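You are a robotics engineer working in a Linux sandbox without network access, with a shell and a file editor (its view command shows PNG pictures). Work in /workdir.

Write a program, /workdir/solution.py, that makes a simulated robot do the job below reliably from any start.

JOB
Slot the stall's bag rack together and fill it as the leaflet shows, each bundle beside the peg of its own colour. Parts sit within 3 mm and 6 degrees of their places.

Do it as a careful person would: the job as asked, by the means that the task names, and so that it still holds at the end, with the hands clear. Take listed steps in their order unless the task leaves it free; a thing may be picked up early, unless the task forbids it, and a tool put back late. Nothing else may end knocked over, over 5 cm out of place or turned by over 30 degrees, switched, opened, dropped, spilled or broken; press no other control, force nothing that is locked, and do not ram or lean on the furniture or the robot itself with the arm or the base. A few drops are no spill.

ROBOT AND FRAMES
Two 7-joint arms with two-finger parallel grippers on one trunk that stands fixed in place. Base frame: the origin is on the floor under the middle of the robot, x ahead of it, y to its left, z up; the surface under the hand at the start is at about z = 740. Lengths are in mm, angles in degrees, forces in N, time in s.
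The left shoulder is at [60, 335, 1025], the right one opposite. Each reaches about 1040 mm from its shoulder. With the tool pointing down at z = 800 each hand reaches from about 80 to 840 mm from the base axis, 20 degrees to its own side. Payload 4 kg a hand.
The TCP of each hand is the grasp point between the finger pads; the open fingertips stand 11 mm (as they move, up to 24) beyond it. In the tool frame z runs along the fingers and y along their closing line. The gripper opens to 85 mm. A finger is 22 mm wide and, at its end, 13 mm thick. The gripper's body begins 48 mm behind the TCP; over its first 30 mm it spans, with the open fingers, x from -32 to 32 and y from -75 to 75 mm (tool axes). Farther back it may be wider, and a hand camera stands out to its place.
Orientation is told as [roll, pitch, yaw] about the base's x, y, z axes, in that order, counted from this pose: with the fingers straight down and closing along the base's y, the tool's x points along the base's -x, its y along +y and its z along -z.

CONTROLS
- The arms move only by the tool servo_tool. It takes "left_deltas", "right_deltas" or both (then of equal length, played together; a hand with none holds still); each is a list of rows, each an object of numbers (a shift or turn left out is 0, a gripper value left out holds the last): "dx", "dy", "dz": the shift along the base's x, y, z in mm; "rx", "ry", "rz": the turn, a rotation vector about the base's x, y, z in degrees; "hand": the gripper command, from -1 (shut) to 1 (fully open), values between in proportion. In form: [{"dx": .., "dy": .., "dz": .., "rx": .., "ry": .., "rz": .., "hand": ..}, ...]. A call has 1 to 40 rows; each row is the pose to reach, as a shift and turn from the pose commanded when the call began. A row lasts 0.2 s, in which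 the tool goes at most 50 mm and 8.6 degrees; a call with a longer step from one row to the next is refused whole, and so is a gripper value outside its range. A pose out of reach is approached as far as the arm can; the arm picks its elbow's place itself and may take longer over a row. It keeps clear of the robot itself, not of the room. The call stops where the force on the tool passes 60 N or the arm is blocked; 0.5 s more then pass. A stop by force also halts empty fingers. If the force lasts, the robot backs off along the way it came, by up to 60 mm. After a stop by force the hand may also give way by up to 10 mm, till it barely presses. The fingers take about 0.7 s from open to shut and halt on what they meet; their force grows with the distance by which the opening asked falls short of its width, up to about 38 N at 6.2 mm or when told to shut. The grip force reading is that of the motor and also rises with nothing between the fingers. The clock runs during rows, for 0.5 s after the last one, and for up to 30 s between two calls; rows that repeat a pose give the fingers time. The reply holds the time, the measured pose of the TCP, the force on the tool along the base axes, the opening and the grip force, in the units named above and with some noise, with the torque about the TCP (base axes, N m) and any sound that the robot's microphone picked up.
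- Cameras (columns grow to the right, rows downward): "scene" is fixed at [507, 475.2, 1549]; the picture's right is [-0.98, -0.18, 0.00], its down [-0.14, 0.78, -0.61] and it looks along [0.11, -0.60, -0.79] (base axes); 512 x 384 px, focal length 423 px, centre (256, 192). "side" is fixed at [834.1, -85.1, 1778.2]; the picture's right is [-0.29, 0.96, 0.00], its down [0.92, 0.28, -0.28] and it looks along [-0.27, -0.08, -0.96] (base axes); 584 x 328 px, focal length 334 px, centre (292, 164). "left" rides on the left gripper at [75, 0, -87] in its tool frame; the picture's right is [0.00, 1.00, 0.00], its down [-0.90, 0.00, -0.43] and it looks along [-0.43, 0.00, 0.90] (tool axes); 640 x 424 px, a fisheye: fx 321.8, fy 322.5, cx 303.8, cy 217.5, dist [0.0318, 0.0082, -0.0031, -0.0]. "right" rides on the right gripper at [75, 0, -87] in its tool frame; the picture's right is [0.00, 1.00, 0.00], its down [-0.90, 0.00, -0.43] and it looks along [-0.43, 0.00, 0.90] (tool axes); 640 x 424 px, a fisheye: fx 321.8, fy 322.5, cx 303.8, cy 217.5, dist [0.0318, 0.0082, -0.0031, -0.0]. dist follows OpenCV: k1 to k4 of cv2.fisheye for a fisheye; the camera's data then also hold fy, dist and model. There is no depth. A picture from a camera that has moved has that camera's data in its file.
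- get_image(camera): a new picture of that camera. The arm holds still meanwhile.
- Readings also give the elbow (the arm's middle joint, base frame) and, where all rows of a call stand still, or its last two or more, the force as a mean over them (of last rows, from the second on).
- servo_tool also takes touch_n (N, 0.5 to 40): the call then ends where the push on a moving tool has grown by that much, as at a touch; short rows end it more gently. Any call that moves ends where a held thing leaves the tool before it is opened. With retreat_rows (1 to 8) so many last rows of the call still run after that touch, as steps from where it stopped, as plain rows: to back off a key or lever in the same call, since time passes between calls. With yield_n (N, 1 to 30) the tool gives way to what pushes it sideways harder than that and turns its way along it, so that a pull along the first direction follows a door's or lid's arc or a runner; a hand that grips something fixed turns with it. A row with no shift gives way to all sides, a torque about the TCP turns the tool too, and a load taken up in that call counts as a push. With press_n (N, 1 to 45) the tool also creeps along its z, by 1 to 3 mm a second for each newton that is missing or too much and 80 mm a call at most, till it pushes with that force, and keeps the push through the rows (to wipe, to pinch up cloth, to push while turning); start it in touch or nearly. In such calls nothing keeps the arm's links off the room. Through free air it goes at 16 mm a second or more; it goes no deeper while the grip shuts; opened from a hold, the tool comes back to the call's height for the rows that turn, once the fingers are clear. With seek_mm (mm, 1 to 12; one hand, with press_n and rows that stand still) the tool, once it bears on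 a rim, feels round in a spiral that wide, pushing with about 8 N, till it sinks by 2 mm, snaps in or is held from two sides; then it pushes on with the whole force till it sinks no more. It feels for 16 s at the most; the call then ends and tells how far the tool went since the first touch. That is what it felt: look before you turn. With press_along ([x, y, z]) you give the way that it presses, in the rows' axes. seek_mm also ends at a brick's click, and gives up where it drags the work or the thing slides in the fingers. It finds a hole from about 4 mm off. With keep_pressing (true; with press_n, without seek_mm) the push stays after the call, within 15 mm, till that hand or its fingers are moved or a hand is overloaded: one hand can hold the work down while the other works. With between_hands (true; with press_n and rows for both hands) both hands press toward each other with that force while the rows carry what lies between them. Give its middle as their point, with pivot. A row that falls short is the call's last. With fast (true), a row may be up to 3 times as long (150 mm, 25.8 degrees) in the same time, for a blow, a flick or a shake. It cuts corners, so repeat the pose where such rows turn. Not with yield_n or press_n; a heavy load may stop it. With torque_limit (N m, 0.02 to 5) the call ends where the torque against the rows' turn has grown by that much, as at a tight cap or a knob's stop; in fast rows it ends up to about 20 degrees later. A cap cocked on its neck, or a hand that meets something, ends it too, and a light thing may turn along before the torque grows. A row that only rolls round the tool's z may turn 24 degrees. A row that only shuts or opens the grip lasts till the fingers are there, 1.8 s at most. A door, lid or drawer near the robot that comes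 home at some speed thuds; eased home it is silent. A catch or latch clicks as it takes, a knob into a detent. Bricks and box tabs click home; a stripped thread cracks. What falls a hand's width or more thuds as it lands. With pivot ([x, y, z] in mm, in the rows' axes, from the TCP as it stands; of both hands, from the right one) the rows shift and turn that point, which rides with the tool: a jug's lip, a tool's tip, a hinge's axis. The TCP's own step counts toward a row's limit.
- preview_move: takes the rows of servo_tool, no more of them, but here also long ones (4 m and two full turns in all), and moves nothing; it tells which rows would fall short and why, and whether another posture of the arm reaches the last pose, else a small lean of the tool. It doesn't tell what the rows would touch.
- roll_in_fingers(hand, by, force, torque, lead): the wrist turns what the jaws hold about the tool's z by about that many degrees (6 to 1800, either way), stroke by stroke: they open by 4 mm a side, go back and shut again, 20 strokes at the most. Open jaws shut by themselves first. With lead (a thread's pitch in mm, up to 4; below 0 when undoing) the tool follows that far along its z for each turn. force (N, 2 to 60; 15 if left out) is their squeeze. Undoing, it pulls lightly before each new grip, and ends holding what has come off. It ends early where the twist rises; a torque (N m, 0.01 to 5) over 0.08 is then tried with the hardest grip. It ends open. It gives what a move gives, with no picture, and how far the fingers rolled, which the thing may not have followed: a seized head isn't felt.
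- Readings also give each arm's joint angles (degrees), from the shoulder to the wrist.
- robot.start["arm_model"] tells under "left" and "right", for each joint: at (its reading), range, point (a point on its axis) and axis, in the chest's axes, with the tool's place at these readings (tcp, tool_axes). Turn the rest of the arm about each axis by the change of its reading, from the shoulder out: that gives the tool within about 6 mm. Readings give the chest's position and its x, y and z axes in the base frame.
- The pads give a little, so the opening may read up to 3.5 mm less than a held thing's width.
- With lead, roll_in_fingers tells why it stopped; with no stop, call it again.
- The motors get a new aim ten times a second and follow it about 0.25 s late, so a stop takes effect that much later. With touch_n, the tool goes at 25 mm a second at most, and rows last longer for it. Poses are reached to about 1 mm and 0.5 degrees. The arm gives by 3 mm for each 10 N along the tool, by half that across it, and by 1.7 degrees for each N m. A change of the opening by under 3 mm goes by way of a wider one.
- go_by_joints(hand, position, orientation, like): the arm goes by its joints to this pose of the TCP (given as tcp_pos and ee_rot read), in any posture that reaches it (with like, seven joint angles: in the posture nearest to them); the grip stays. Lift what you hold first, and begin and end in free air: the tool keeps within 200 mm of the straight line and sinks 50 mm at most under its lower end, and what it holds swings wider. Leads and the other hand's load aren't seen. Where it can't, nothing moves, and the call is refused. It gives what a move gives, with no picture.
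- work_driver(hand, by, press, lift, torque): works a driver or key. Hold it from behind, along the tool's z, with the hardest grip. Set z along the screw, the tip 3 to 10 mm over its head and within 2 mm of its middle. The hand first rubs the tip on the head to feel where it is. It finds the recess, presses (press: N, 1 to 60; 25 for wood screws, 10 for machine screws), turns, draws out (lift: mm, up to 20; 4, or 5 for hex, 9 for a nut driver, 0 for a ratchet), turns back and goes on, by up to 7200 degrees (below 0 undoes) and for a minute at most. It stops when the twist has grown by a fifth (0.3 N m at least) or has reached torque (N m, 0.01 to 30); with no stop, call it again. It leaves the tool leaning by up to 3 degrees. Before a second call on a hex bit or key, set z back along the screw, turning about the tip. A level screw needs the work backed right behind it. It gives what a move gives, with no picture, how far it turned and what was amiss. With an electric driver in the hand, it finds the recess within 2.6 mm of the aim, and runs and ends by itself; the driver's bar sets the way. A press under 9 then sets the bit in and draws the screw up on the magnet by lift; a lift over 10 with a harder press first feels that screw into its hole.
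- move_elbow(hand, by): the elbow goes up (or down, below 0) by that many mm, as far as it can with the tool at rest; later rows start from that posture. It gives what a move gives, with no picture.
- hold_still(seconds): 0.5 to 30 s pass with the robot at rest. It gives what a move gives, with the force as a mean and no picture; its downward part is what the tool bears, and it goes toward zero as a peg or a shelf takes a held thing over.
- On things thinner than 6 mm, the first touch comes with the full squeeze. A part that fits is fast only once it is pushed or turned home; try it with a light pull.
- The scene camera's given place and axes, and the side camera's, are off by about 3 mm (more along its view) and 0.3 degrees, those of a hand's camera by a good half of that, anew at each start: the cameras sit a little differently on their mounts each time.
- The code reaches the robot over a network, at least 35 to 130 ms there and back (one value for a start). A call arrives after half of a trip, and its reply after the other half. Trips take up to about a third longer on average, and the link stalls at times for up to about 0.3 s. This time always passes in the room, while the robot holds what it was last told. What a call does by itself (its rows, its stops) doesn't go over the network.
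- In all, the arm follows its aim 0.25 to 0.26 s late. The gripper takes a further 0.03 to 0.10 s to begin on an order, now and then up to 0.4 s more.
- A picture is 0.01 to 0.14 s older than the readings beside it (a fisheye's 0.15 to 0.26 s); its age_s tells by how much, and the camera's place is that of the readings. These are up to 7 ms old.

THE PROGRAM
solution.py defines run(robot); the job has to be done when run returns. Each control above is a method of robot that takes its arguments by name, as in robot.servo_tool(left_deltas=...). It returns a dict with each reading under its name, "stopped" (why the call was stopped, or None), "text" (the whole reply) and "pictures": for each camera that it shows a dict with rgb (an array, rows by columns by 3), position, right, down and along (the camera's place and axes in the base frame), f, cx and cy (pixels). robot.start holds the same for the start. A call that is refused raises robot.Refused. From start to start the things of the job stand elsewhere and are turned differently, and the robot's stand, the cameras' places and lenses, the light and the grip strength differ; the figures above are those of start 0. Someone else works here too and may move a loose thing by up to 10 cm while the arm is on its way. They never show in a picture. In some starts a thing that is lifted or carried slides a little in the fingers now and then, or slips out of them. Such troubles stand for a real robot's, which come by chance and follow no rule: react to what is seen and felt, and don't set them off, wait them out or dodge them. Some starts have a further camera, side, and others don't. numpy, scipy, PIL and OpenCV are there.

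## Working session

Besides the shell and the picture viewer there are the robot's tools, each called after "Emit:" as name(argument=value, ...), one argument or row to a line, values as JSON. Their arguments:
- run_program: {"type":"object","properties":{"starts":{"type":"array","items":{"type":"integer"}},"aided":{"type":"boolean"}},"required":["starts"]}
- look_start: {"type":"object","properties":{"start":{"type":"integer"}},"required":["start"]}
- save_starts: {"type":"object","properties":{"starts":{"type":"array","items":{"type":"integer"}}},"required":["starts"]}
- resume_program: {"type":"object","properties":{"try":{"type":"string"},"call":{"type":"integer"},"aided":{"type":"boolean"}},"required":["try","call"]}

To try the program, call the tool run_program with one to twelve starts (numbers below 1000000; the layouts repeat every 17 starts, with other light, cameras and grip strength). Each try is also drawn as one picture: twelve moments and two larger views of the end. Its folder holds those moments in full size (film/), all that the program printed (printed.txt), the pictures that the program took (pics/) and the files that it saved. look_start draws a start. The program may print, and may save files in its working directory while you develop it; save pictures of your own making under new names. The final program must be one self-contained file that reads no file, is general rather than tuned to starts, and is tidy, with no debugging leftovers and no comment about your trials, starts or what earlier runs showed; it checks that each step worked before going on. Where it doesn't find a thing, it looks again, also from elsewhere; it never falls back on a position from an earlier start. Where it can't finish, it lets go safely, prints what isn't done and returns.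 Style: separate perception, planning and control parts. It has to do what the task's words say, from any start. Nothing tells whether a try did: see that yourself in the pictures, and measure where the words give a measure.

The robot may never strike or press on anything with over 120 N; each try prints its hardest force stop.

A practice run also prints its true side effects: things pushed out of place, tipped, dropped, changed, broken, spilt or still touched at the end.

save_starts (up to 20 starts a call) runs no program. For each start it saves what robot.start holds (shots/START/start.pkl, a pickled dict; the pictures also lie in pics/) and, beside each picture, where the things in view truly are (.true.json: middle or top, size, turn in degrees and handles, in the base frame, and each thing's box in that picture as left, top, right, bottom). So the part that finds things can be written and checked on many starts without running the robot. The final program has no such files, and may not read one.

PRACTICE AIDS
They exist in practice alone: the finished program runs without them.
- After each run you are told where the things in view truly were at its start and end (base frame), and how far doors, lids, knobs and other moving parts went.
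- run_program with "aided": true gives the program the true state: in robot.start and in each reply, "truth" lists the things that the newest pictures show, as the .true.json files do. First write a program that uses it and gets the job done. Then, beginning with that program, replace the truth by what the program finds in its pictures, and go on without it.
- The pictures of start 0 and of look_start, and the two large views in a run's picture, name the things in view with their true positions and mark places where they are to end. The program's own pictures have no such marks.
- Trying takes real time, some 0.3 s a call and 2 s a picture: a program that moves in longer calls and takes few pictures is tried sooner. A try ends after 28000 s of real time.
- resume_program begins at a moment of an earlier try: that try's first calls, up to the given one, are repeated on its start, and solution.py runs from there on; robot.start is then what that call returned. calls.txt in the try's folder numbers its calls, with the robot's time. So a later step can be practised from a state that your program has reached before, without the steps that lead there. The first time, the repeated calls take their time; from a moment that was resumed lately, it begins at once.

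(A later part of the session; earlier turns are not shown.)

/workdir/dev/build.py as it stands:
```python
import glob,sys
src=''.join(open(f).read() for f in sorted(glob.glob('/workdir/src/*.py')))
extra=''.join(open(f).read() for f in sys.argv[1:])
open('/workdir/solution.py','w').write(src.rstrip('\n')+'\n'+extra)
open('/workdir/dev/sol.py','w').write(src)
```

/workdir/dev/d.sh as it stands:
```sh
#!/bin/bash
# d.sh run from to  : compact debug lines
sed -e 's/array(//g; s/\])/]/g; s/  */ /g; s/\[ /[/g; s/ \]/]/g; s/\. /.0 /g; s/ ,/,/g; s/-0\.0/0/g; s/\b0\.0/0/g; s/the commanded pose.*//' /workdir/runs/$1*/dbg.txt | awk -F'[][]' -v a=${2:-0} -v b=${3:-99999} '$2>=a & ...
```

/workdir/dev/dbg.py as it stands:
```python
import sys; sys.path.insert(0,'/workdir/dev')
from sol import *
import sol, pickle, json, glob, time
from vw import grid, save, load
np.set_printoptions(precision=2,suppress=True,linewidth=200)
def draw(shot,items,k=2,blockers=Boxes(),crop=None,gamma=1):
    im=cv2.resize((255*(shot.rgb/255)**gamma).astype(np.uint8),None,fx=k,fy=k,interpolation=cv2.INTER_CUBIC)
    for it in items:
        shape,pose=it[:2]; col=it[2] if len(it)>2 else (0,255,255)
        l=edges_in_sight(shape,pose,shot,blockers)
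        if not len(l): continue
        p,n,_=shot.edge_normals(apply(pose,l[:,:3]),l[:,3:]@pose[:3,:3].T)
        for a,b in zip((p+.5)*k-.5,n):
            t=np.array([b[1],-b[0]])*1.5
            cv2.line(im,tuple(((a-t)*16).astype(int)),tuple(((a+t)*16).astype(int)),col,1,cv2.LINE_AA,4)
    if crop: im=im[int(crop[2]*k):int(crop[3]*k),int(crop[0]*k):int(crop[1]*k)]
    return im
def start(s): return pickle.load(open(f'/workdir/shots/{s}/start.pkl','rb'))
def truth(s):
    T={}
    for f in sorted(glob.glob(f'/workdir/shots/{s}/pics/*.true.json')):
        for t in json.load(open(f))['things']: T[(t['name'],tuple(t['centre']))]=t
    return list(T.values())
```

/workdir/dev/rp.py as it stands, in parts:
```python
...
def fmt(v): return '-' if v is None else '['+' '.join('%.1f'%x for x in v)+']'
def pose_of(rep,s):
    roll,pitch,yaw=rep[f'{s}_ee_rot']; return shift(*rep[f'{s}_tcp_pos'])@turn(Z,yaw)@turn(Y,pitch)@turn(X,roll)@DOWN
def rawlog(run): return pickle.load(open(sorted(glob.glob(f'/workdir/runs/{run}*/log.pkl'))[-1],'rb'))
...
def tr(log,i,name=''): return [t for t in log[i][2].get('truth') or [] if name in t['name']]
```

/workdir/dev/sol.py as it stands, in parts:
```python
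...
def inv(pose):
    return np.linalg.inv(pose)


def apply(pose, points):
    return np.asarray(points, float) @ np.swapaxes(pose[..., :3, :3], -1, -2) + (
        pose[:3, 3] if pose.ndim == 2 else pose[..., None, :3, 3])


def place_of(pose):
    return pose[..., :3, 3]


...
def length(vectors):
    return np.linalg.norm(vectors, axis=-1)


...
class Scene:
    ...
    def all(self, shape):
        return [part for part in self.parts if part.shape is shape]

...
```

```bash
cd /workdir/dev; cat > n.py <<'E'
from rp import *
def hist(run,name,a,b,side=None):
    log=rawlog(run); last=None
    for i in range(a,b):
        n,k,rep=log[i]
        if n=='servo_tool': R=rep
        ts=[(tuple(int(v) for v in t['centre']),int(t['yaw']),t['tilt']) for t in tr(log,i,name)]
        if n=='servo_tool' and side: print(i,rep['t'],np.round(rep[side+'_tcp_pos']),rep[side+'_width'],(rep['stopped'] or '')[:110],rep.get('sound',''),[ (a,b) for a,b in rep.items() if 'heard' in a or 'micro' in a],ts if ts!=last else '')
        elif ts!=last: print(i,n,ts)
        last=ts
hist('010_start2','slotted',26,45,'right')
hist('010_start13','post',226,256,'right')
print(rawlog('010_start2')[31][2]['text'][-500:])
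E
python3 n.py; ls ../runs/010_start2/film | head -20
```

```text
26 get_image [((560, 125, 780), -90, 0), ((600, 125, 780), -90, 0)]
27 92.3 [601.  98. 880.] 29.8   [] 
28 96.4 [599.  99. 811.] 29.8   [] 
29 97.8 [600.  99. 811.] 5.8   [] [((560, 125, 780), -90, 0), ((600, 125, 780), -90, 1)]
30 100.0 [600.  99. 835.] 5.8   [] [((560, 125, 780), -90, 0), ((600, 125, 803), -90, 1)]
31 105.2 [ 491. -201.  877.] 0.0 stopped in row 21 (right hand): the held thing left the tool; the commanded pose is now the measured one  [] [((560, 125, 780), -90, 0), ((465, -202, 782), 0, 0)]
32 107.0 [ 490. -202.  980.] 0.0   [] 
33 111.5 [ 490. -202.  980.] 0.0   [] 
35 114.0 [ 490. -202.  980.] 0.0   [] 
37 118.1 [ 490. -202.  980.] 0.0   [] 
39 122.2 [ 490. -202.  980.] 0.0   [] 
41 126.3 [ 476. -190.  992.] 85.1   [] 
43 129.4 [ 347. -480.  991.] 85.1   [] 
226 486.6 [ 363. -168.  813.] 31.7   [] [((571, -220, 816), -90, 0), ((623, -220, 816), -90, 0)]
227 489.2 [ 363. -167.  783.] 31.7   [] 
228 490.6 [ 363. -167.  783.] 18.7   [] 
229 492.2 [ 362. -168.  792.] 18.7   [] 
230 494.2 [ 365. -166.  897.] 0.2 stopped in row 7 (right hand): the held thing left the tool; the commanded pose is now the measured one  [] 
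231 495.8 [ 366. -165.  980.] 0.2   [] 
232 500.2 [ 366. -166.  980.] 0.2   [] 
234 502.7 [ 366. -166.  980.] 0.2   [] 
236 506.8 [ 366. -165.  980.] 0.2   [] 
238 510.8 [ 366. -165.  980.] 0.2   [] 
240 515.8 [ 529. -117.  990.] 84.9   [] 
241 517.2 [ 541. -112.  991.] 84.9   [] 
243 520.3 [ 412. -404.  990.] 84.9   [] 
245 522.5 [ 541. -403.  991.] 84.9   [] 
247 524.7 [ 672. -400.  988.] 84.9   [] 
249 528.7 [ 664. -352.  990.] 84.9   [] 
251 532.8 [ 643. -283.  990.] 84.9   [] 
253 535.2 [ 462. -281.  990.] 84.9   [] 
255 558.1 [ 468. -214.  884.] 31.4   [] 
.0, -0.1, -0.3]
right_mean force: [0.25, 0.06, -1.07]
right_ft_torque: [-0.03, 0.01, 0.03]
right_width: 0.0
right_grip_force: 31.5
right_joint angles: [22.9, 36.0, 13.3, 90.5, -10.8, 64.7, -6.2]
right_elbow: [289.8, -237.4, 1364.5]
right joints allow a turn about the tool's z of: [210.0, -250.0]
chest position: [0.2, 0.3, 1025.2]
chest axes: [[1.0, 0.0, 0.0], [0.0, 1.0, 0.0], [0.0, 0.0, 1.0]]
stopped in row 21 (right hand): the held thing left the tool; the commanded pose is now the measured one
00_0s.png
01_35s.png
02_84s.png
03_105s.png
04_134s.png
05_181s.png
06_231s.png
07_292s.png
08_390s.png
09_456s.png
10_569s.png
11_652s.png
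```

```bash
cd /workdir/dev; cat > slides.py <<'E'
from rp import *
def slides(run):
    log=rawlog(run); prev={}; carries=0
    for i,(n,k,rep) in enumerate(log):
        if n!='servo_tool': continue
        for s in ('left','right'):
            w=rep[s+'_width']; T=pose_of(rep,s); rows=k.get(s+'_deltas')
            if rows and rows[-1].get('hand')==-1.0:
                ts=[t for t in tr(log,i) if 'base' not in t['name']]; t=min(ts,key=lambda t:length(t['centre']-apply(T,[0,0,20])),default=None)
                ok=t and length(t['centre']-apply(T,[0,0,20]))<(15 if 18<w<20 else 70) and (('peg' in t['name'])==(17.5<w<21))
                prev[s]=(t['name'] if ok else None,apply(inv(T),t['centre']) if ok else None,rep['t'],place_of(T),t['tilt'] if ok else 0); carries+=1; continue
            if s not in prev: continue
            if rows and 'hand' in rows[-1]: del prev[s]; continue
            name,loc,t0,p0,tilt=prev[s]
            if w<1.5: print(run,i,s,'OUT',name,'t since grip %.1f'%(rep['t']-t0),'at',place_of(T).round(),'from',p0.round(),'carry',carries,'t',rep['t']); del prev[s]; continue
            if not name: continue
            ts=tr(log,i,name)
            if not ts: continue
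            t=min(ts,key=lambda t:length(apply(inv(T),t['centre'])-loc)); l=apply(inv(T),t['centre'])
            if length(l-loc)>32: continue
            if length(l-loc)>3.5 and not rep['stopped']: print(run,i,s,name,'moved',fmt(T[:3,:3]@(l-loc)),'tilt',tilt,t['tilt'],'t since grip %.1f'%(rep['t']-t0),'rows',len(rows or []),'touch' if 'touch_n' in k else '','carry',carries,'t',rep['t'],'grip',rep[s+'_grip_force'])
            prev[s]=(name,l,t0,p0,t['tilt'])
    print(run,'carries',carries)
for run in sys.argv[1:]: slides(run)
E
python3 slides.py 010_start{0,2,3,5,12,13} 009_start{0,5,12}
```

```text
010_start0 carries 18
010_start2 31 right OUT slotted side t since grip 7.4 at [ 491. -201.  877.] from [600.  99. 811.] carry 1 t 105.2
010_start2 carries 5
010_start3 80 left cross wall moved [0.3 -2.3 -19.4] tilt 0 0 t since grip 2.3 rows 8 touch carry 3 t 197.6 grip 40.1
010_start3 400 right sign post moved [-0.6 -3.6 1.8] tilt 0 2 t since grip 33.7 rows 3  carry 14 t 744.7 grip 42.4
010_start3 965 left OUT stall sign t since grip 3.6 at [596. 324. 878.] from [604. 322. 815.] carry 20 t 1915.9
010_start3 carries 20
010_start5 58 left slotted side moved [2.7 -0.8 -2.9] tilt 1 3 t since grip 7.0 rows 21  carry 2 t 146.2 grip 21.0
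010_start5 69 left slotted side moved [-0.2 0.4 -19.5] tilt 0 1 t since grip 19.0 rows 4 touch carry 2 t 158.2 grip 21.2
010_start5 198 left cross wall moved [-0.2 -2.1 -2.8] tilt 0 0 t since grip 8.5 rows 3 touch carry 7 t 405.1 grip 21.1
010_start5 470 left stall sign moved [0.6 -1.7 -5.0] tilt 0 4 t since grip 6.4 rows 18  carry 15 t 875.5 grip 18.3
010_start5 carries 19
010_start12 carries 23
010_start13 94 left cross wall moved [-1.0 1.5 3.0] tilt 0 0 t since grip 30.1 rows 10 touch carry 3 t 238.3 grip 34.9
010_start13 230 right OUT None t since grip 3.6 at [ 365. -166.  897.] from [ 363. -167.  783.] carry 8 t 494.2
010_start13 418 right sign post moved [-1.7 -1.3 -19.9] tilt 0 0 t since grip 2.1 rows 8 touch carry 14 t 852.0 grip 35.8
010_start13 carries 20
009_start0 348 right sign post moved [-2.0 -0.3 3.9] tilt 8 7 t since grip 36.8 rows 3  carry 13 t 744.2 grip 37.6
009_start0 364 right sign post moved [-0.2 -4.3 2.1] tilt 15 23 t since grip 86.2 rows 3  carry 13 t 793.6 grip 37.4
009_start0 365 right sign post moved [-1.0 -1.9 3.1] tilt 23 25 t since grip 87.3 rows 3  carry 13 t 794.7 grip 37.9
009_start0 carries 13
009_start5 carries 4
009_start12 66 left purple marker peg moved [-0.3 0.3 4.5] tilt 10 16 t since grip 34.8 rows 3  carry 2 t 165.2 grip 21.4
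009_start12 carries 2
```

```bash
cd /workdir/dev; cat > moved.py <<'E'
from rp import *
def moved(run):
    log=rawlog(run); known={}; hands={}
    for i,(n,k,rep) in enumerate(log):
        if 'left_tcp_pos' in rep: hands={s:np.array(rep[s+'_tcp_pos']) for s in('left','right')}; t=rep['t']; held={s:rep[s+'_width']<80 for s in hands}
        cur={}
        for a in rep.get('truth') or []: cur.setdefault(a['name'],[]).append(np.array(a['centre']))
        for name,cs in cur.items():
            old=known.setdefault(name,[])
            new=[c for c in cs if all(length(c-o)>5 for o in old)]
            for c in new:
                if old and i and all(length(c-h)>90 or not held[s] for s,h in hands.items()) and len(old)>={'cross wall':5,'slotted side':2,'sign post':2}.get(name,1):
                    o=min(old,key=lambda o:length(o-c)); print(run,i,'t',t,name,'new at',c,'nearest old',o)
            old+=new
for run in sys.argv[1:]: moved(run)
E
python3 moved.py 010_start{0,2,3,5,12,13} 009_start{0,5,12} | head -40
```

```text
010_start2 31 t 105.2 slotted side new at [ 465. -202.  782.] nearest old [560. 125. 780.]
010_start2 111 t 296.1 slotted side new at [ 463. -207.  782.] nearest old [ 465. -202.  782.]
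010_start2 129 t 349.5 rack base new at [ 477. -134.  751.] nearest old [ 477. -128.  751.]
010_start2 187 t 486.6 slotted side new at [ 462. -212.  782.] nearest old [ 463. -207.  782.]
010_start3 965 t 1915.9 stall sign new at [632. 320. 767.] nearest old [611. 316. 781.]
010_start5 106 t 250.8 slotted side new at [407. 124. 782.] nearest old [412. 122. 782.]
009_start0 366 t 796.8 sign post new at [ 702. -144.  770.] nearest old [ 701. -185.  832.]
```

```bash
cd /workdir/dev; for s in 0 5 13; do ./d.sh 010_start$s | grep -v "register\|servo" | sed -n '/MOVE red bundle/,$p' | grep -v "change" | cut -c1-120 | head -32; done
```

```text
[408] MOVE red bundle right rack [0 72.0 52.] 19 drop 27.0 t 768.6
[410] confirm red bundle (0.63, 65, [3.1, -0.1, 0.1, 0, 0, 0.])
[422] in hand red bundle 155 (0.45, [0.3, -0.3, 0.2]) (0.69, [-3.1, -1.3, -0.2]) SLID
[425] in hand red bundle 159 (0.67, [0.6, 0.6, 0.2]) (0.62, [2.5, 0.7, 1.3]) 
[429] in hand red bundle 123 (0.55, [-0.6, 0.6, -0.1]) (0.56, [2.8, 1.1, -0.2]) 
[429] home True [-0.3 -0.8 0.2 0 -0.1 -0.1]
[433] verify 0.57 168 [-2.6 0 -0.6 -0.3 0.2 0.6]
[433] MOVE green bundle right rack [0 24.0 52.] 16 drop 21.0 t 818.7
[435] confirm green bundle (0.5, 60, [1.3, 0.6, 0, 0, 0, -0.3])
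[444] in hand green bundle 157 (0.55, [0.3, -0.4, 0.1]) (0.51, [4.0, -0.1, 0.6]) 
[447] in hand green bundle 158 (0.49, [-0.1, 0.2, 0.1]) (0.48, [3.8, 0.5, 0.4]) 
[451] in hand green bundle 117 (0.5, [-0.2, 0.4, -0.1]) (0.57, [3.0, -1.4, 1.9]) 
[451] home True [-0.4 -0.6 -0.1 -0.1 -0.1 0.3]
[455] verify 0.65 154 [-0.4 -0.1 -0.8 0.7 -0.2 0.1]
[455] MOVE purple bundle right rack [0 -24.0 52.] 14 drop 21.0 t 858.9
[458] confirm purple bundle (0.61, 67, [3.3, -0.4, 0, 0, 0, -0.4])
[471] in hand purple bundle 158 (0.58, [0, -0.7, 0.2]) (0.58, [-2.9, -1.1, 0.2]) 
[474] in hand purple bundle 160 (0.54, [-0.1, 0.4, -0.1]) (0.55, [-3.2, 0.5, 0.1]) 
[478] in hand purple bundle 121 (0.54, [0, 0.2, -0.1]) (0.63, [-2.9, 0.2, -0.1]) 
[478] home True [-0.9 1.5 -0.2 -0.1 -0.1 0.2]
[482] verify 0.46 167 [-0.8 0.5 0.6 0.4 0.4 -0.2]
[482] MOVE orange bundle right rack [0 -72.0 52.] 14 drop 21.0 t 914.5
[485] confirm orange bundle (0.62, 68, [2.2, -0.3, -0.1, 0, 0, -0.3])
[497] in hand orange bundle 163 (0.55, [-0.6, -0.4, 0.1]) (0.6, [-0.8, -0.5, 1.5]) 
[500] in hand orange bundle 157 (0.46, [-0.1, -0.1, 0.]) (0.59, [-2.0, -1.3, 0.]) SLID
[504] in hand orange bundle 107 (0.65, [-0.2, 0.1, 0.1]) (0.64, [-0.4, 0.1, 0.3]) 
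[504] home True [-0.9 0.3 0.2 0.1 0.1 0.2]
[508] Setback: the orange bundle is not where it was put
[532] missing ['orange bundle'] ['table', 'rack', 'leaflet', 'bar']
[532] Setback: no way was found to bring the orange bundle into the rack
[556] missing ['orange bundle'] ['table', 'rack', 'leaflet', 'bar']
[558] Not done: ['orange bundle']
[483] MOVE red bundle right rack [0 72.0 52.] 19 drop 27.0 t 895.0
[486] confirm red bundle (0.56, 62, [3.3, -0.8, 0, 0, 0, 0.5])
[497] in hand red bundle 148 (0.64, [0.1, -0.4, 0.1]) (0.7, [-2.4, -1.1, -0.6]) 
[500] in hand red bundle 150 (0.67, [0.1, -0.2, 0.1]) (0.67, [-2.9, -0.8, -0.2]) 
[503] in hand red bundle 151 (0.66, [0.1, -0.1, -0.]) (0.63, [-0.9, -2.0, 2.]) 
[507] in hand red bundle 114 (0.67, [0., -0., 0.]) (0.65, [-1.6, -1.8, 2.6]) 
[507] home True [-0.3 -1.4 -0.7 0 0 0.3]
[511] verify 0.69 170 [-1.7 -0.3 0.3 0.4 0.8 0.5]
[511] MOVE green bundle right rack [0 24.0 52.] 14 drop 21.0 t 951.5
[513] confirm green bundle (0.59, 68, [0.6, 0.8, 0, 0, 0, -0.8])
[522] in hand green bundle 150 (0.41, [0.2, 0.4, -0.1]) (0.65, [5.9, -0.7, -0.1]) SLID
[525] in hand green bundle 154 (0.66, [0, 0.1, -0.]) (0.65, [0, 0.2, -0.1]) 
[528] in hand green bundle 153 (0.63, [0.1, -0.3, 0.]) (0.69, [-3.3, 0.1, 3.]) 
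[532] in hand green bundle 129 (0.63, [-0.1, 0.1, 0.]) (0.65, [-1.3, -1.5, 2.3]) 
[532] home True [-0.5 0.6 -0.5 0 0 -0.]
[536] verify 0.74 163 [-3.4 0 0 -0.3 -0.1 -0.3]
[536] MOVE purple bundle right rack [0 -24.0 52.] 17 drop 21.0 t 996.0
[539] confirm purple bundle (0.53, 68, [1.7, -0.7, 0, 0, 0, -0.2])
[548] in hand purple bundle 128 (0.52, [0.4, 0.6, 0.1]) (0.54, [0, 0.9, 0.3]) 
[551] in hand purple bundle 126 (0.63, [0, 0.1, 0.]) (0.66, [-3.4, -0.4, 3.5]) 
[555] in hand purple bundle 107 (0.63, [-0.1, 0.1, 0.]) (0.69, [2.2, 1.0, -2.7]) 
[555] home True [0.3 0.3 -0.3 0 0.1 -0.1]
[559] verify 0.68 157 [-2.3 -0.5 -1.0 -0.1 0.7 -0.3]
[559] MOVE orange bundle right rack [0 -72.0 52.] 14 drop 21.0 t 1036.8
[562] confirm orange bundle (0.61, 62, [2.0, -0.6, -0.1, 0, 0, 0.2])
[572] in hand orange bundle 162 (0.45, [0., 1., 0.]) (0.65, [-2.5, 1.6, 0.5]) SLID
[575] in hand orange bundle 157 (0.68, [0, -0.6, -0.1]) (0.7, [-0.8, -0.5, -0.4]) 
[579] in hand orange bundle 108 (0.59, [0.1, 0, -0.1]) (0.58, [-0.4, -2.3, 0.3]) 
[579] home True [-0.2 -0.3 -0.1 0 0 0.2]
[583] verify 0.73 160 [-2.4 -0.3 0.6 0.3 0.8 -0.]
[585] Not done: []
[585] real 1254 cpu 149 calls 586
[554] MOVE red bundle right rack [0 72.0 52.] 19 drop 27.0 t 1110.0
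[556] confirm red bundle (0.6, 60, [4.0, -0.3, -0.1, 0, 0, -0.8])
[566] in hand red bundle 161 (0.15, [-0.4, 0, 0.]) (0.64, [-1.9, -10.8, 0.7]) SLID
[569] in hand red bundle 166 (0.58, [0.1, -0.3, 0.1]) (0.62, [-1.1, -1.2, -0.6]) 
[572] in hand red bundle 169 (0.63, [-0.2, 0.5, -0.1]) (0.64, [-0.2, 0.6, -0.2]) 
[576] in hand red bundle 120 (0.56, [-0.1, 0.2, 0.]) (0.6, [-0.7, -3.5, -1.6]) 
[576] home True [-0.3 -0.3 -1.1 0 0.1 -0.3]
[580] verify 0.64 169 [-1.4 -0.9 -0.3 -1.1 -0.5 -1.1]
[580] MOVE green bundle right rack [0 24.0 52.] 15 drop 21.0 t 1158.2
[582] confirm green bundle (0.55, 73, [-0.4, 0.7, 0, 0, 0, -0.1])
[591] in hand green bundle 141 (0.57, [0.3, 0.5, -0.]) (0.65, [1.1, -0.7, 0.]) 
[594] in hand green bundle 142 (0.68, [0.3, -0.3, -0.]) (0.77, [1.5, -1.3, -0.7]) 
[598] in hand green bundle 102 (0.71, [0, 0.1, -0.1]) (0.73, [0.4, 0.2, -0.7]) 
[598] home True [-0.3 -0.3 0.5 0 -0.1 0.3]
[602] verify 0.6 167 [-1.3 0.1 -2.1 -0.2 -0.4 -0.]
[602] MOVE purple bundle right rack [0 -24.0 52.] 14 drop 21.0 t 1195.8
[604] confirm purple bundle (0.59, 68, [3.3, 0.4, 0, 0, -0.1, -1.1])
[614] in hand purple bundle 157 (0.5, [0.1, 0.4, -0.]) (0.65, [-2.4, 0.7, -0.3]) SLID
[617] in hand purple bundle 137 (0.6, [-0.1, 0, 0.]) (0.61, [-0.1, 0, 0.1]) 
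[621] in hand purple bundle 116 (0.59, [0, -0.1, -0.1]) (0.59, [3.6, 5.8, -4.3]) 
[621] home True [-0.2 -0.5 -0.1 0 -0.1 0.2]
[625] verify 0.53 165 [-0.2 -0.7 -1.4 1.0 -0.2 -0.5]
[625] MOVE orange bundle right rack [0 -72.0 52.] 14 drop 21.0 t 1239.9
[627] confirm orange bundle (0.61, 69, [0.6, 0.3, 0, 0, 0, -0.9])
[635] in hand orange bundle 155 (0.5, [0.1, -0.3, 0.]) (0.68, [-2.5, -1.0, 0.1]) SLID
[638] in hand orange bundle 136 (0.67, [-0.1, 0.2, 0.1]) (0.71, [-0.9, -1.1, 1.]) 
[642] in hand orange bundle 115 (0.63, [0.1, 0.3, -0.2]) (0.61, [-1.3, -1.4, 1.4]) 
[642] home True [-0.7 0 0.3 0 -0.2 -0.2]
[646] verify 0.55 159 [0.2 -0.5 -0.8 0.2 -0.1 -0.2]
[649] Not done: []
[649] real 1420 cpu 192 calls 650
```

```bash
cd /workdir && ls -la dev/ && wc -l dev/[0-9]*.py && cat dev/build.py && cat dev/10_geom.py dev/20_shapes.py
```

```text
total 21760
drwxr-xr-x 2 agent agent    4096 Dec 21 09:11 .
drwxr-xr-x 9 agent agent    4096 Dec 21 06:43 ..
-rw-r--r-- 1 agent agent    1432 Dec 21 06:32 arm_model0.txt
-rw-r--r-- 1 agent agent    3823 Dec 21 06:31 ba.py
-rw-r--r-- 1 agent agent    2116 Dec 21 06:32 ba2.py
-rw-r--r-- 1 agent agent    2678 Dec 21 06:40 ba3.py
-rw-r--r-- 1 agent agent     255 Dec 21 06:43 build.py
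-rwxr-xr-x 1 agent agent     303 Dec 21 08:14 d.sh
-rw-r--r-- 1 agent agent     332 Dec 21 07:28 d1.py
-rw-r--r-- 1 agent agent     507 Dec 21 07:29 d2.py
-rw-r--r-- 1 agent agent    1172 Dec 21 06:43 dbg.py
-rw-r--r-- 1 agent agent    2167 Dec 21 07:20 f1.py
-rw-r--r-- 1 agent agent    1803 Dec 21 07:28 f2.py
-rw-r--r-- 1 agent agent    2216 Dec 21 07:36 f3.py
-rw-r--r-- 1 agent agent     901 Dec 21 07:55 f4.py
-rw-r--r-- 1 agent agent    1049 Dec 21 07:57 g1.py
-rw-r--r-- 1 agent agent     432 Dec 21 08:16 g2.py
-rw-r--r-- 1 agent agent     510 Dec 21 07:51 g3.py
-rw-r--r-- 1 agent agent    1161 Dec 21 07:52 g4.py
-rw-r--r-- 1 agent agent     880 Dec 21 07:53 g5.py
-rw-r--r-- 1 agent agent     473 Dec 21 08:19 g6.py
-rw-r--r-- 1 agent agent 1294059 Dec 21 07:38 lay0.pkl
-rw-r--r-- 1 agent agent 1294059 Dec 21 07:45 lay1.pkl
-rw-r--r-- 1 agent agent 1294059 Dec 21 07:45 lay10.pkl
-rw-r--r-- 1 agent agent 1294059 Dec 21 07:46 lay11.pkl
-rw-r--r-- 1 agent agent 1294059 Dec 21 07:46 lay12.pkl
-rw-r--r-- 1 agent agent 1294059 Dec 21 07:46 lay13.pkl
-rw-r--r-- 1 agent agent 1294059 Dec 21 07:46 lay14.pkl
-rw-r--r-- 1 agent agent 1294059 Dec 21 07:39 lay15.pkl
-rw-r--r-- 1 agent agent 1294059 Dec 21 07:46 lay16.pkl
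-rw-r--r-- 1 agent agent 1294059 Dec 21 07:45 lay2.pkl
-rw-r--r-- 1 agent agent 1294059 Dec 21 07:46 lay3.pkl
-rw-r--r-- 1 agent agent 1294059 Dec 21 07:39 lay4.pkl
-rw-r--r-- 1 agent agent 1294059 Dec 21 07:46 lay5.pkl
-rw-r--r-- 1 agent agent 1294059 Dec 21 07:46 lay6.pkl
-rw-r--r-- 1 agent agent 1294059 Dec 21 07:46 lay7.pkl
-rw-r--r-- 1 agent agent 1294059 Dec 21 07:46 lay8.pkl
-rw-r--r-- 1 agent agent 1294059 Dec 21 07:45 lay9.pkl
-rw-r--r-- 1 agent agent    1623 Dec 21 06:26 lib0.py
-rw-r--r-- 1 agent agent     331 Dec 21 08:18 mkset.py
-rw-r--r-- 1 agent agent     884 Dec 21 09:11 moved.py
-rw-r--r-- 1 agent agent     692 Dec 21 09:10 n.py
-rw-r--r-- 1 agent agent     291 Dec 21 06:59 o1.py
-rw-r--r-- 1 agent agent    2390 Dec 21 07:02 o2.py
-rw-r--r-- 1 agent agent     306 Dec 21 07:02 o3.py
-rw-r--r-- 1 agent agent     499 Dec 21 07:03 o4.py
-rw-r--r-- 1 agent agent     538 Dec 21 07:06 o5.py
-rw-r--r-- 1 agent agent    1785 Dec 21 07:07 o6.py
-rw-r--r-- 1 agent agent     303 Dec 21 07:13 p1.py
-rw-r--r-- 1 agent agent    4355 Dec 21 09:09 rp.py
-rw-r--r-- 1 agent agent    1102 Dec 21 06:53 run_survey.py
-rw-r--r-- 1 agent agent    1695 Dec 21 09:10 slides.py
-rw-r--r-- 1 agent agent   99054 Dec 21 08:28 sol.py
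-rw-r--r-- 1 agent agent     919 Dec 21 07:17 sv.py
-rw-r--r-- 1 agent agent    1220 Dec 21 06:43 t1.py
-rw-r--r-- 1 agent agent    2726 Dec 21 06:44 t2.py
-rw-r--r-- 1 agent agent     865 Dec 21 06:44 t3.py
-rw-r--r-- 1 agent agent     800 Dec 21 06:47 t4.py
-rw-r--r-- 1 agent agent    1967 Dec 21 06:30 vw.py
-rw-r--r-- 1 agent agent    1330 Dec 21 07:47 wrap.pywc: 'dev/[0-9]*.py': No such file or directory
```

```bash
cd /workdir && cat dev/build.py; ls; ls src* parts* 2>/dev/null; cat dev/wrap.py dev/rp.py dev/d.sh dev/dbg.py
```

```text
import glob,sys
src=''.join(open(f).read() for f in sorted(glob.glob('/workdir/src/*.py')))
extra=''.join(open(f).read() for f in sys.argv[1:])
open('/workdir/solution.py','w').write(src.rstrip('\n')+'\n'+extra)
open('/workdir/dev/sol.py','w').write(src)
dev
pics
runs
shots
solution.py
src
start0
tt.py
v
src:
00_head.py
10_geom.py
20_shapes.py
30_vision.py
35_find.py
40_scene.py
45_observe.py
50_reach.py
55_plan.py
60_control.py
70_job.py


import pickle, traceback, time
np.set_printoptions(precision=2, suppress=True, linewidth=200)
_run = run
class Recorder:
    def __init__(s, robot):
        s._r = robot; s.start = robot.start; s.Refused = robot.Refused; s.log = [('start', {}, s._slim(robot.start))]; s.n = 0
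    def _slim(s, rep):
        rep = dict(rep)
        if rep.get('pictures'):
            rep['pictures'] = {k: dict(p, rgb=cv2.imencode('.png', np.asarray(p['rgb'], np.uint8), [cv2.IMWRITE_PNG_COMPRESSION, 1])[1]) for k, p in rep['pictures'].items()}
        return rep
    def __getattr__(s, name):
        def call(**kw):
            rep = getattr(s._r, name)(**kw)
            s.log.append((name, kw, s._slim(rep)))
            return rep
        return call
def run(robot):
    import builtins
    rec = Recorder(robot); out = open('dbg.txt', 'w')
    def pr(*a, **k):
        builtins.print('[%d]' % (len(rec.log) - 1), *a, file=out, flush=True)
        if not str(a[0]).startswith(('  ', 'MOVE', 'missing')): builtins.print(*a)
    globals()['print'] = pr
    t0 = time.time()
    try:
        _run(rec)
    except Exception:
        pr('CRASH', traceback.format_exc()[-900:])
    finally:
        pr('real', round(time.time() - t0), 'cpu', round(time.process_time()), 'calls', len(rec.log))
        pickle.dump(rec.log, open('log.pkl', 'wb'))
from dbg import *
def loadlog(run):
    f=sorted(glob.glob(f'/workdir/runs/{run}*/log.pkl'))[-1] if not run.startswith('/') else run
    log=pickle.load(open(f,'rb'))
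    for _,_,rep in log:
        for p in (rep.get('pictures') or {}).values(): p['rgb']=cv2.imdecode(p['rgb'],1)
    return log
class End(Exception): pass
class Replay:
    class Refused(Exception): pass
    def __init__(s,log,stop=None,strict=True): s.log=log; s.start=log[0][2]; s.i=0; s.stop=stop or len(log)-1; s.strict=strict
    def __getattr__(s,name):
        def call(**kw):
            if s.i>=s.stop: raise End
            s.i+=1; n,k,rep=s.log[s.i]
            if n!=name or set(k)!=set(kw) or (name=='get_image' and k!=kw): raise End(f'diverged at {s.i}: {n} {list(k)} vs {name} {list(kw)}')
            return rep
        return call
def replay(run,stop=None,quiet=True):
    """job state just before call stop+1"""
    import builtins
    r=Replay(loadlog(run),stop); job=Job(r)
    sol.print=(lambda *a,**k:None) if quiet else (lambda *a,**k:builtins.print('[%d]'%r.i,*a))
    try: job.do()
    except End as e:
        if e.args: print(e)
    except Setback as e: print('Setback',e)
    sol.print=builtins.print
    return job,r
def calls(run,stop=None):
    """replay and collect every match_part call: (index, part, pose, shots, slack, blockers, span, match, kind, truth)"""
    import builtins,inspect
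    r=Replay(loadlog(run),stop); job=Job(r); out=[]; orig=Observer.match_part
    def mp(self,part,pose,shots,slack,blockers,span=0.0):
        m=orig(self,part,pose,shots,slack,blockers,span)
        tr=[t for k in (r.i-1,r.i) for t in (r.log[k][2].get('truth') or [])] if r.log[r.i-1][0]=='get_image' else r.log[r.i][2].get('truth')
        out.append(dict(i=r.i,part=copy.copy(part),pose=pose,shots=shots,slack=slack,blockers=blockers,span=span,match=m,kind=inspect.stack()[1].function,truth=tr,look=self.scene.lookalikes(part) if part.shape is PEG else None,hands={h.side:h.pose for h in (job.left,job.right)},rack=self.scene.frames['rack']))
        return m
    Observer.match_part=mp; sol.print=lambda *a,**k:None
    try: job.do()
    except (End,Setback) as e: print('end',r.i,e)
    Observer.match_part=orig; sol.print=builtins.print
    for c in out:
        c['shape']=c['part'].shape.name; c['colour']=c['part'].colour; del c['part']
    return out
SHAPES={s.name:s for s in (SIDE,WALL,SIGN,POST,BUNDLE,PEG)}
def show(c,poses=None,half=110,k=2,gamma=.8):
    ims=[]; shp=SHAPES[c['shape']]
    poses=poses or [c['match'].pose if c['match'] else c['pose']]
    for sh in c['shots']:
        u,v=sh.project(place_of(poses[0]))[0]; H,W=sh.rgb.shape[:2]; u=np.clip(u,half,W-half); v=np.clip(v,half,H-half)
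        im=draw(sh,[(shp,p,col) for p,col in zip(poses,((0,255,255),(255,0,255)))],k=k,blockers=c['blockers'],crop=(u-half,u+half,v-half,v+half),gamma=gamma)
        im=cv2.resize(im,(int(2*half*k),)*2); cv2.putText(im,f"{c['i']} {c['kind']}",(5,18),0,.6,(255,255,0),2); ims.append(im)
    return ims
NAMES={'side':'slotted side','wall':'cross wall','sign':'stall sign','post':'sign post','peg':'marker peg','bundle':'bag bundle'}
def dataset(*runs):
    for run in runs:
        for c in pickle.load(open(f'/tmp/set_{run}.pkl','rb')):
            c['run']=run; c['get']=lambda c=c:[Shot(s['pic'],s['boxes'],s['pose']) for s in c['shots']]
            ts=[t for t in c['truth'] or [] if NAMES[c['shape']] in t['name'] and (c['shape'] not in('peg','bundle') or c['colour'] in t['name'])]
            c['t']=min(ts,key=lambda t:length(t['centre']-place_of(c['pose'])),default=None)
            yield c
def terr(c,pose):
    t=c['t']
    if t is None or pose is None: return None
    ctr=apply(pose,[0,0,-7]) if c['shape']=='peg' else place_of(pose)
    return np.r_[(ctr-t['centre'])@pose[:3,:3],angle(pose[:3,2],Z)-t['tilt']]
def fmt(v): return '-' if v is None else '['+' '.join('%.1f'%x for x in v)+']'
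def pose_of(rep,s):
    roll,pitch,yaw=rep[f'{s}_ee_rot']; return shift(*rep[f'{s}_tcp_pos'])@turn(Z,yaw)@turn(Y,pitch)@turn(X,roll)@DOWN
def rawlog(run): return pickle.load(open(sorted(glob.glob(f'/workdir/runs/{run}*/log.pkl'))[-1],'rb'))
def pic(log,i):
    p=dict(list(log[i][2]['pictures'].values())[0]); p['rgb']=cv2.imdecode(p['rgb'],1); return p
def tr(log,i,name=''): return [t for t in log[i][2].get('truth') or [] if name in t['name']]
#!/bin/bash
# d.sh run from to  : compact debug lines
sed -e 's/array(//g; s/\])/]/g; s/  */ /g; s/\[ /[/g; s/ \]/]/g; s/\. /.0 /g; s/ ,/,/g; s/-0\.0/0/g; s/\b0\.0/0/g; s/the commanded pose.*//' /workdir/runs/$1*/dbg.txt | awk -F'[][]' -v a=${2:-0} -v b=${3:-99999} '$2>=a && $2<=b' | cut -c1-${W:-170}
import sys; sys.path.insert(0,'/workdir/dev')
from sol import *
import sol, pickle, json, glob, time
from vw import grid, save, load
np.set_printoptions(precision=2,suppress=True,linewidth=200)
def draw(shot,items,k=2,blockers=Boxes(),crop=None,gamma=1):
    im=cv2.resize((255*(shot.rgb/255)**gamma).astype(np.uint8),None,fx=k,fy=k,interpolation=cv2.INTER_CUBIC)
    for it in items:
        shape,pose=it[:2]; col=it[2] if len(it)>2 else (0,255,255)
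        l=edges_in_sight(shape,pose,shot,blockers)
        if not len(l): continue
        p,n,_=shot.edge_normals(apply(pose,l[:,:3]),l[:,3:]@pose[:3,:3].T)
        for a,b in zip((p+.5)*k-.5,n):
            t=np.array([b[1],-b[0]])*1.5
            cv2.line(im,tuple(((a-t)*16).astype(int)),tuple(((a+t)*16).astype(int)),col,1,cv2.LINE_AA,4)
    if crop: im=im[int(crop[2]*k):int(crop[3]*k),int(crop[0]*k):int(crop[1]*k)]
    return im
def start(s): return pickle.load(open(f'/workdir/shots/{s}/start.pkl','rb'))
def truth(s):
    T={}
    for f in sorted(glob.glob(f'/workdir/shots/{s}/pics/*.true.json')):
        for t in json.load(open(f))['things']: T[(t['name'],tuple(t['centre']))]=t
    return list(T.values())
```

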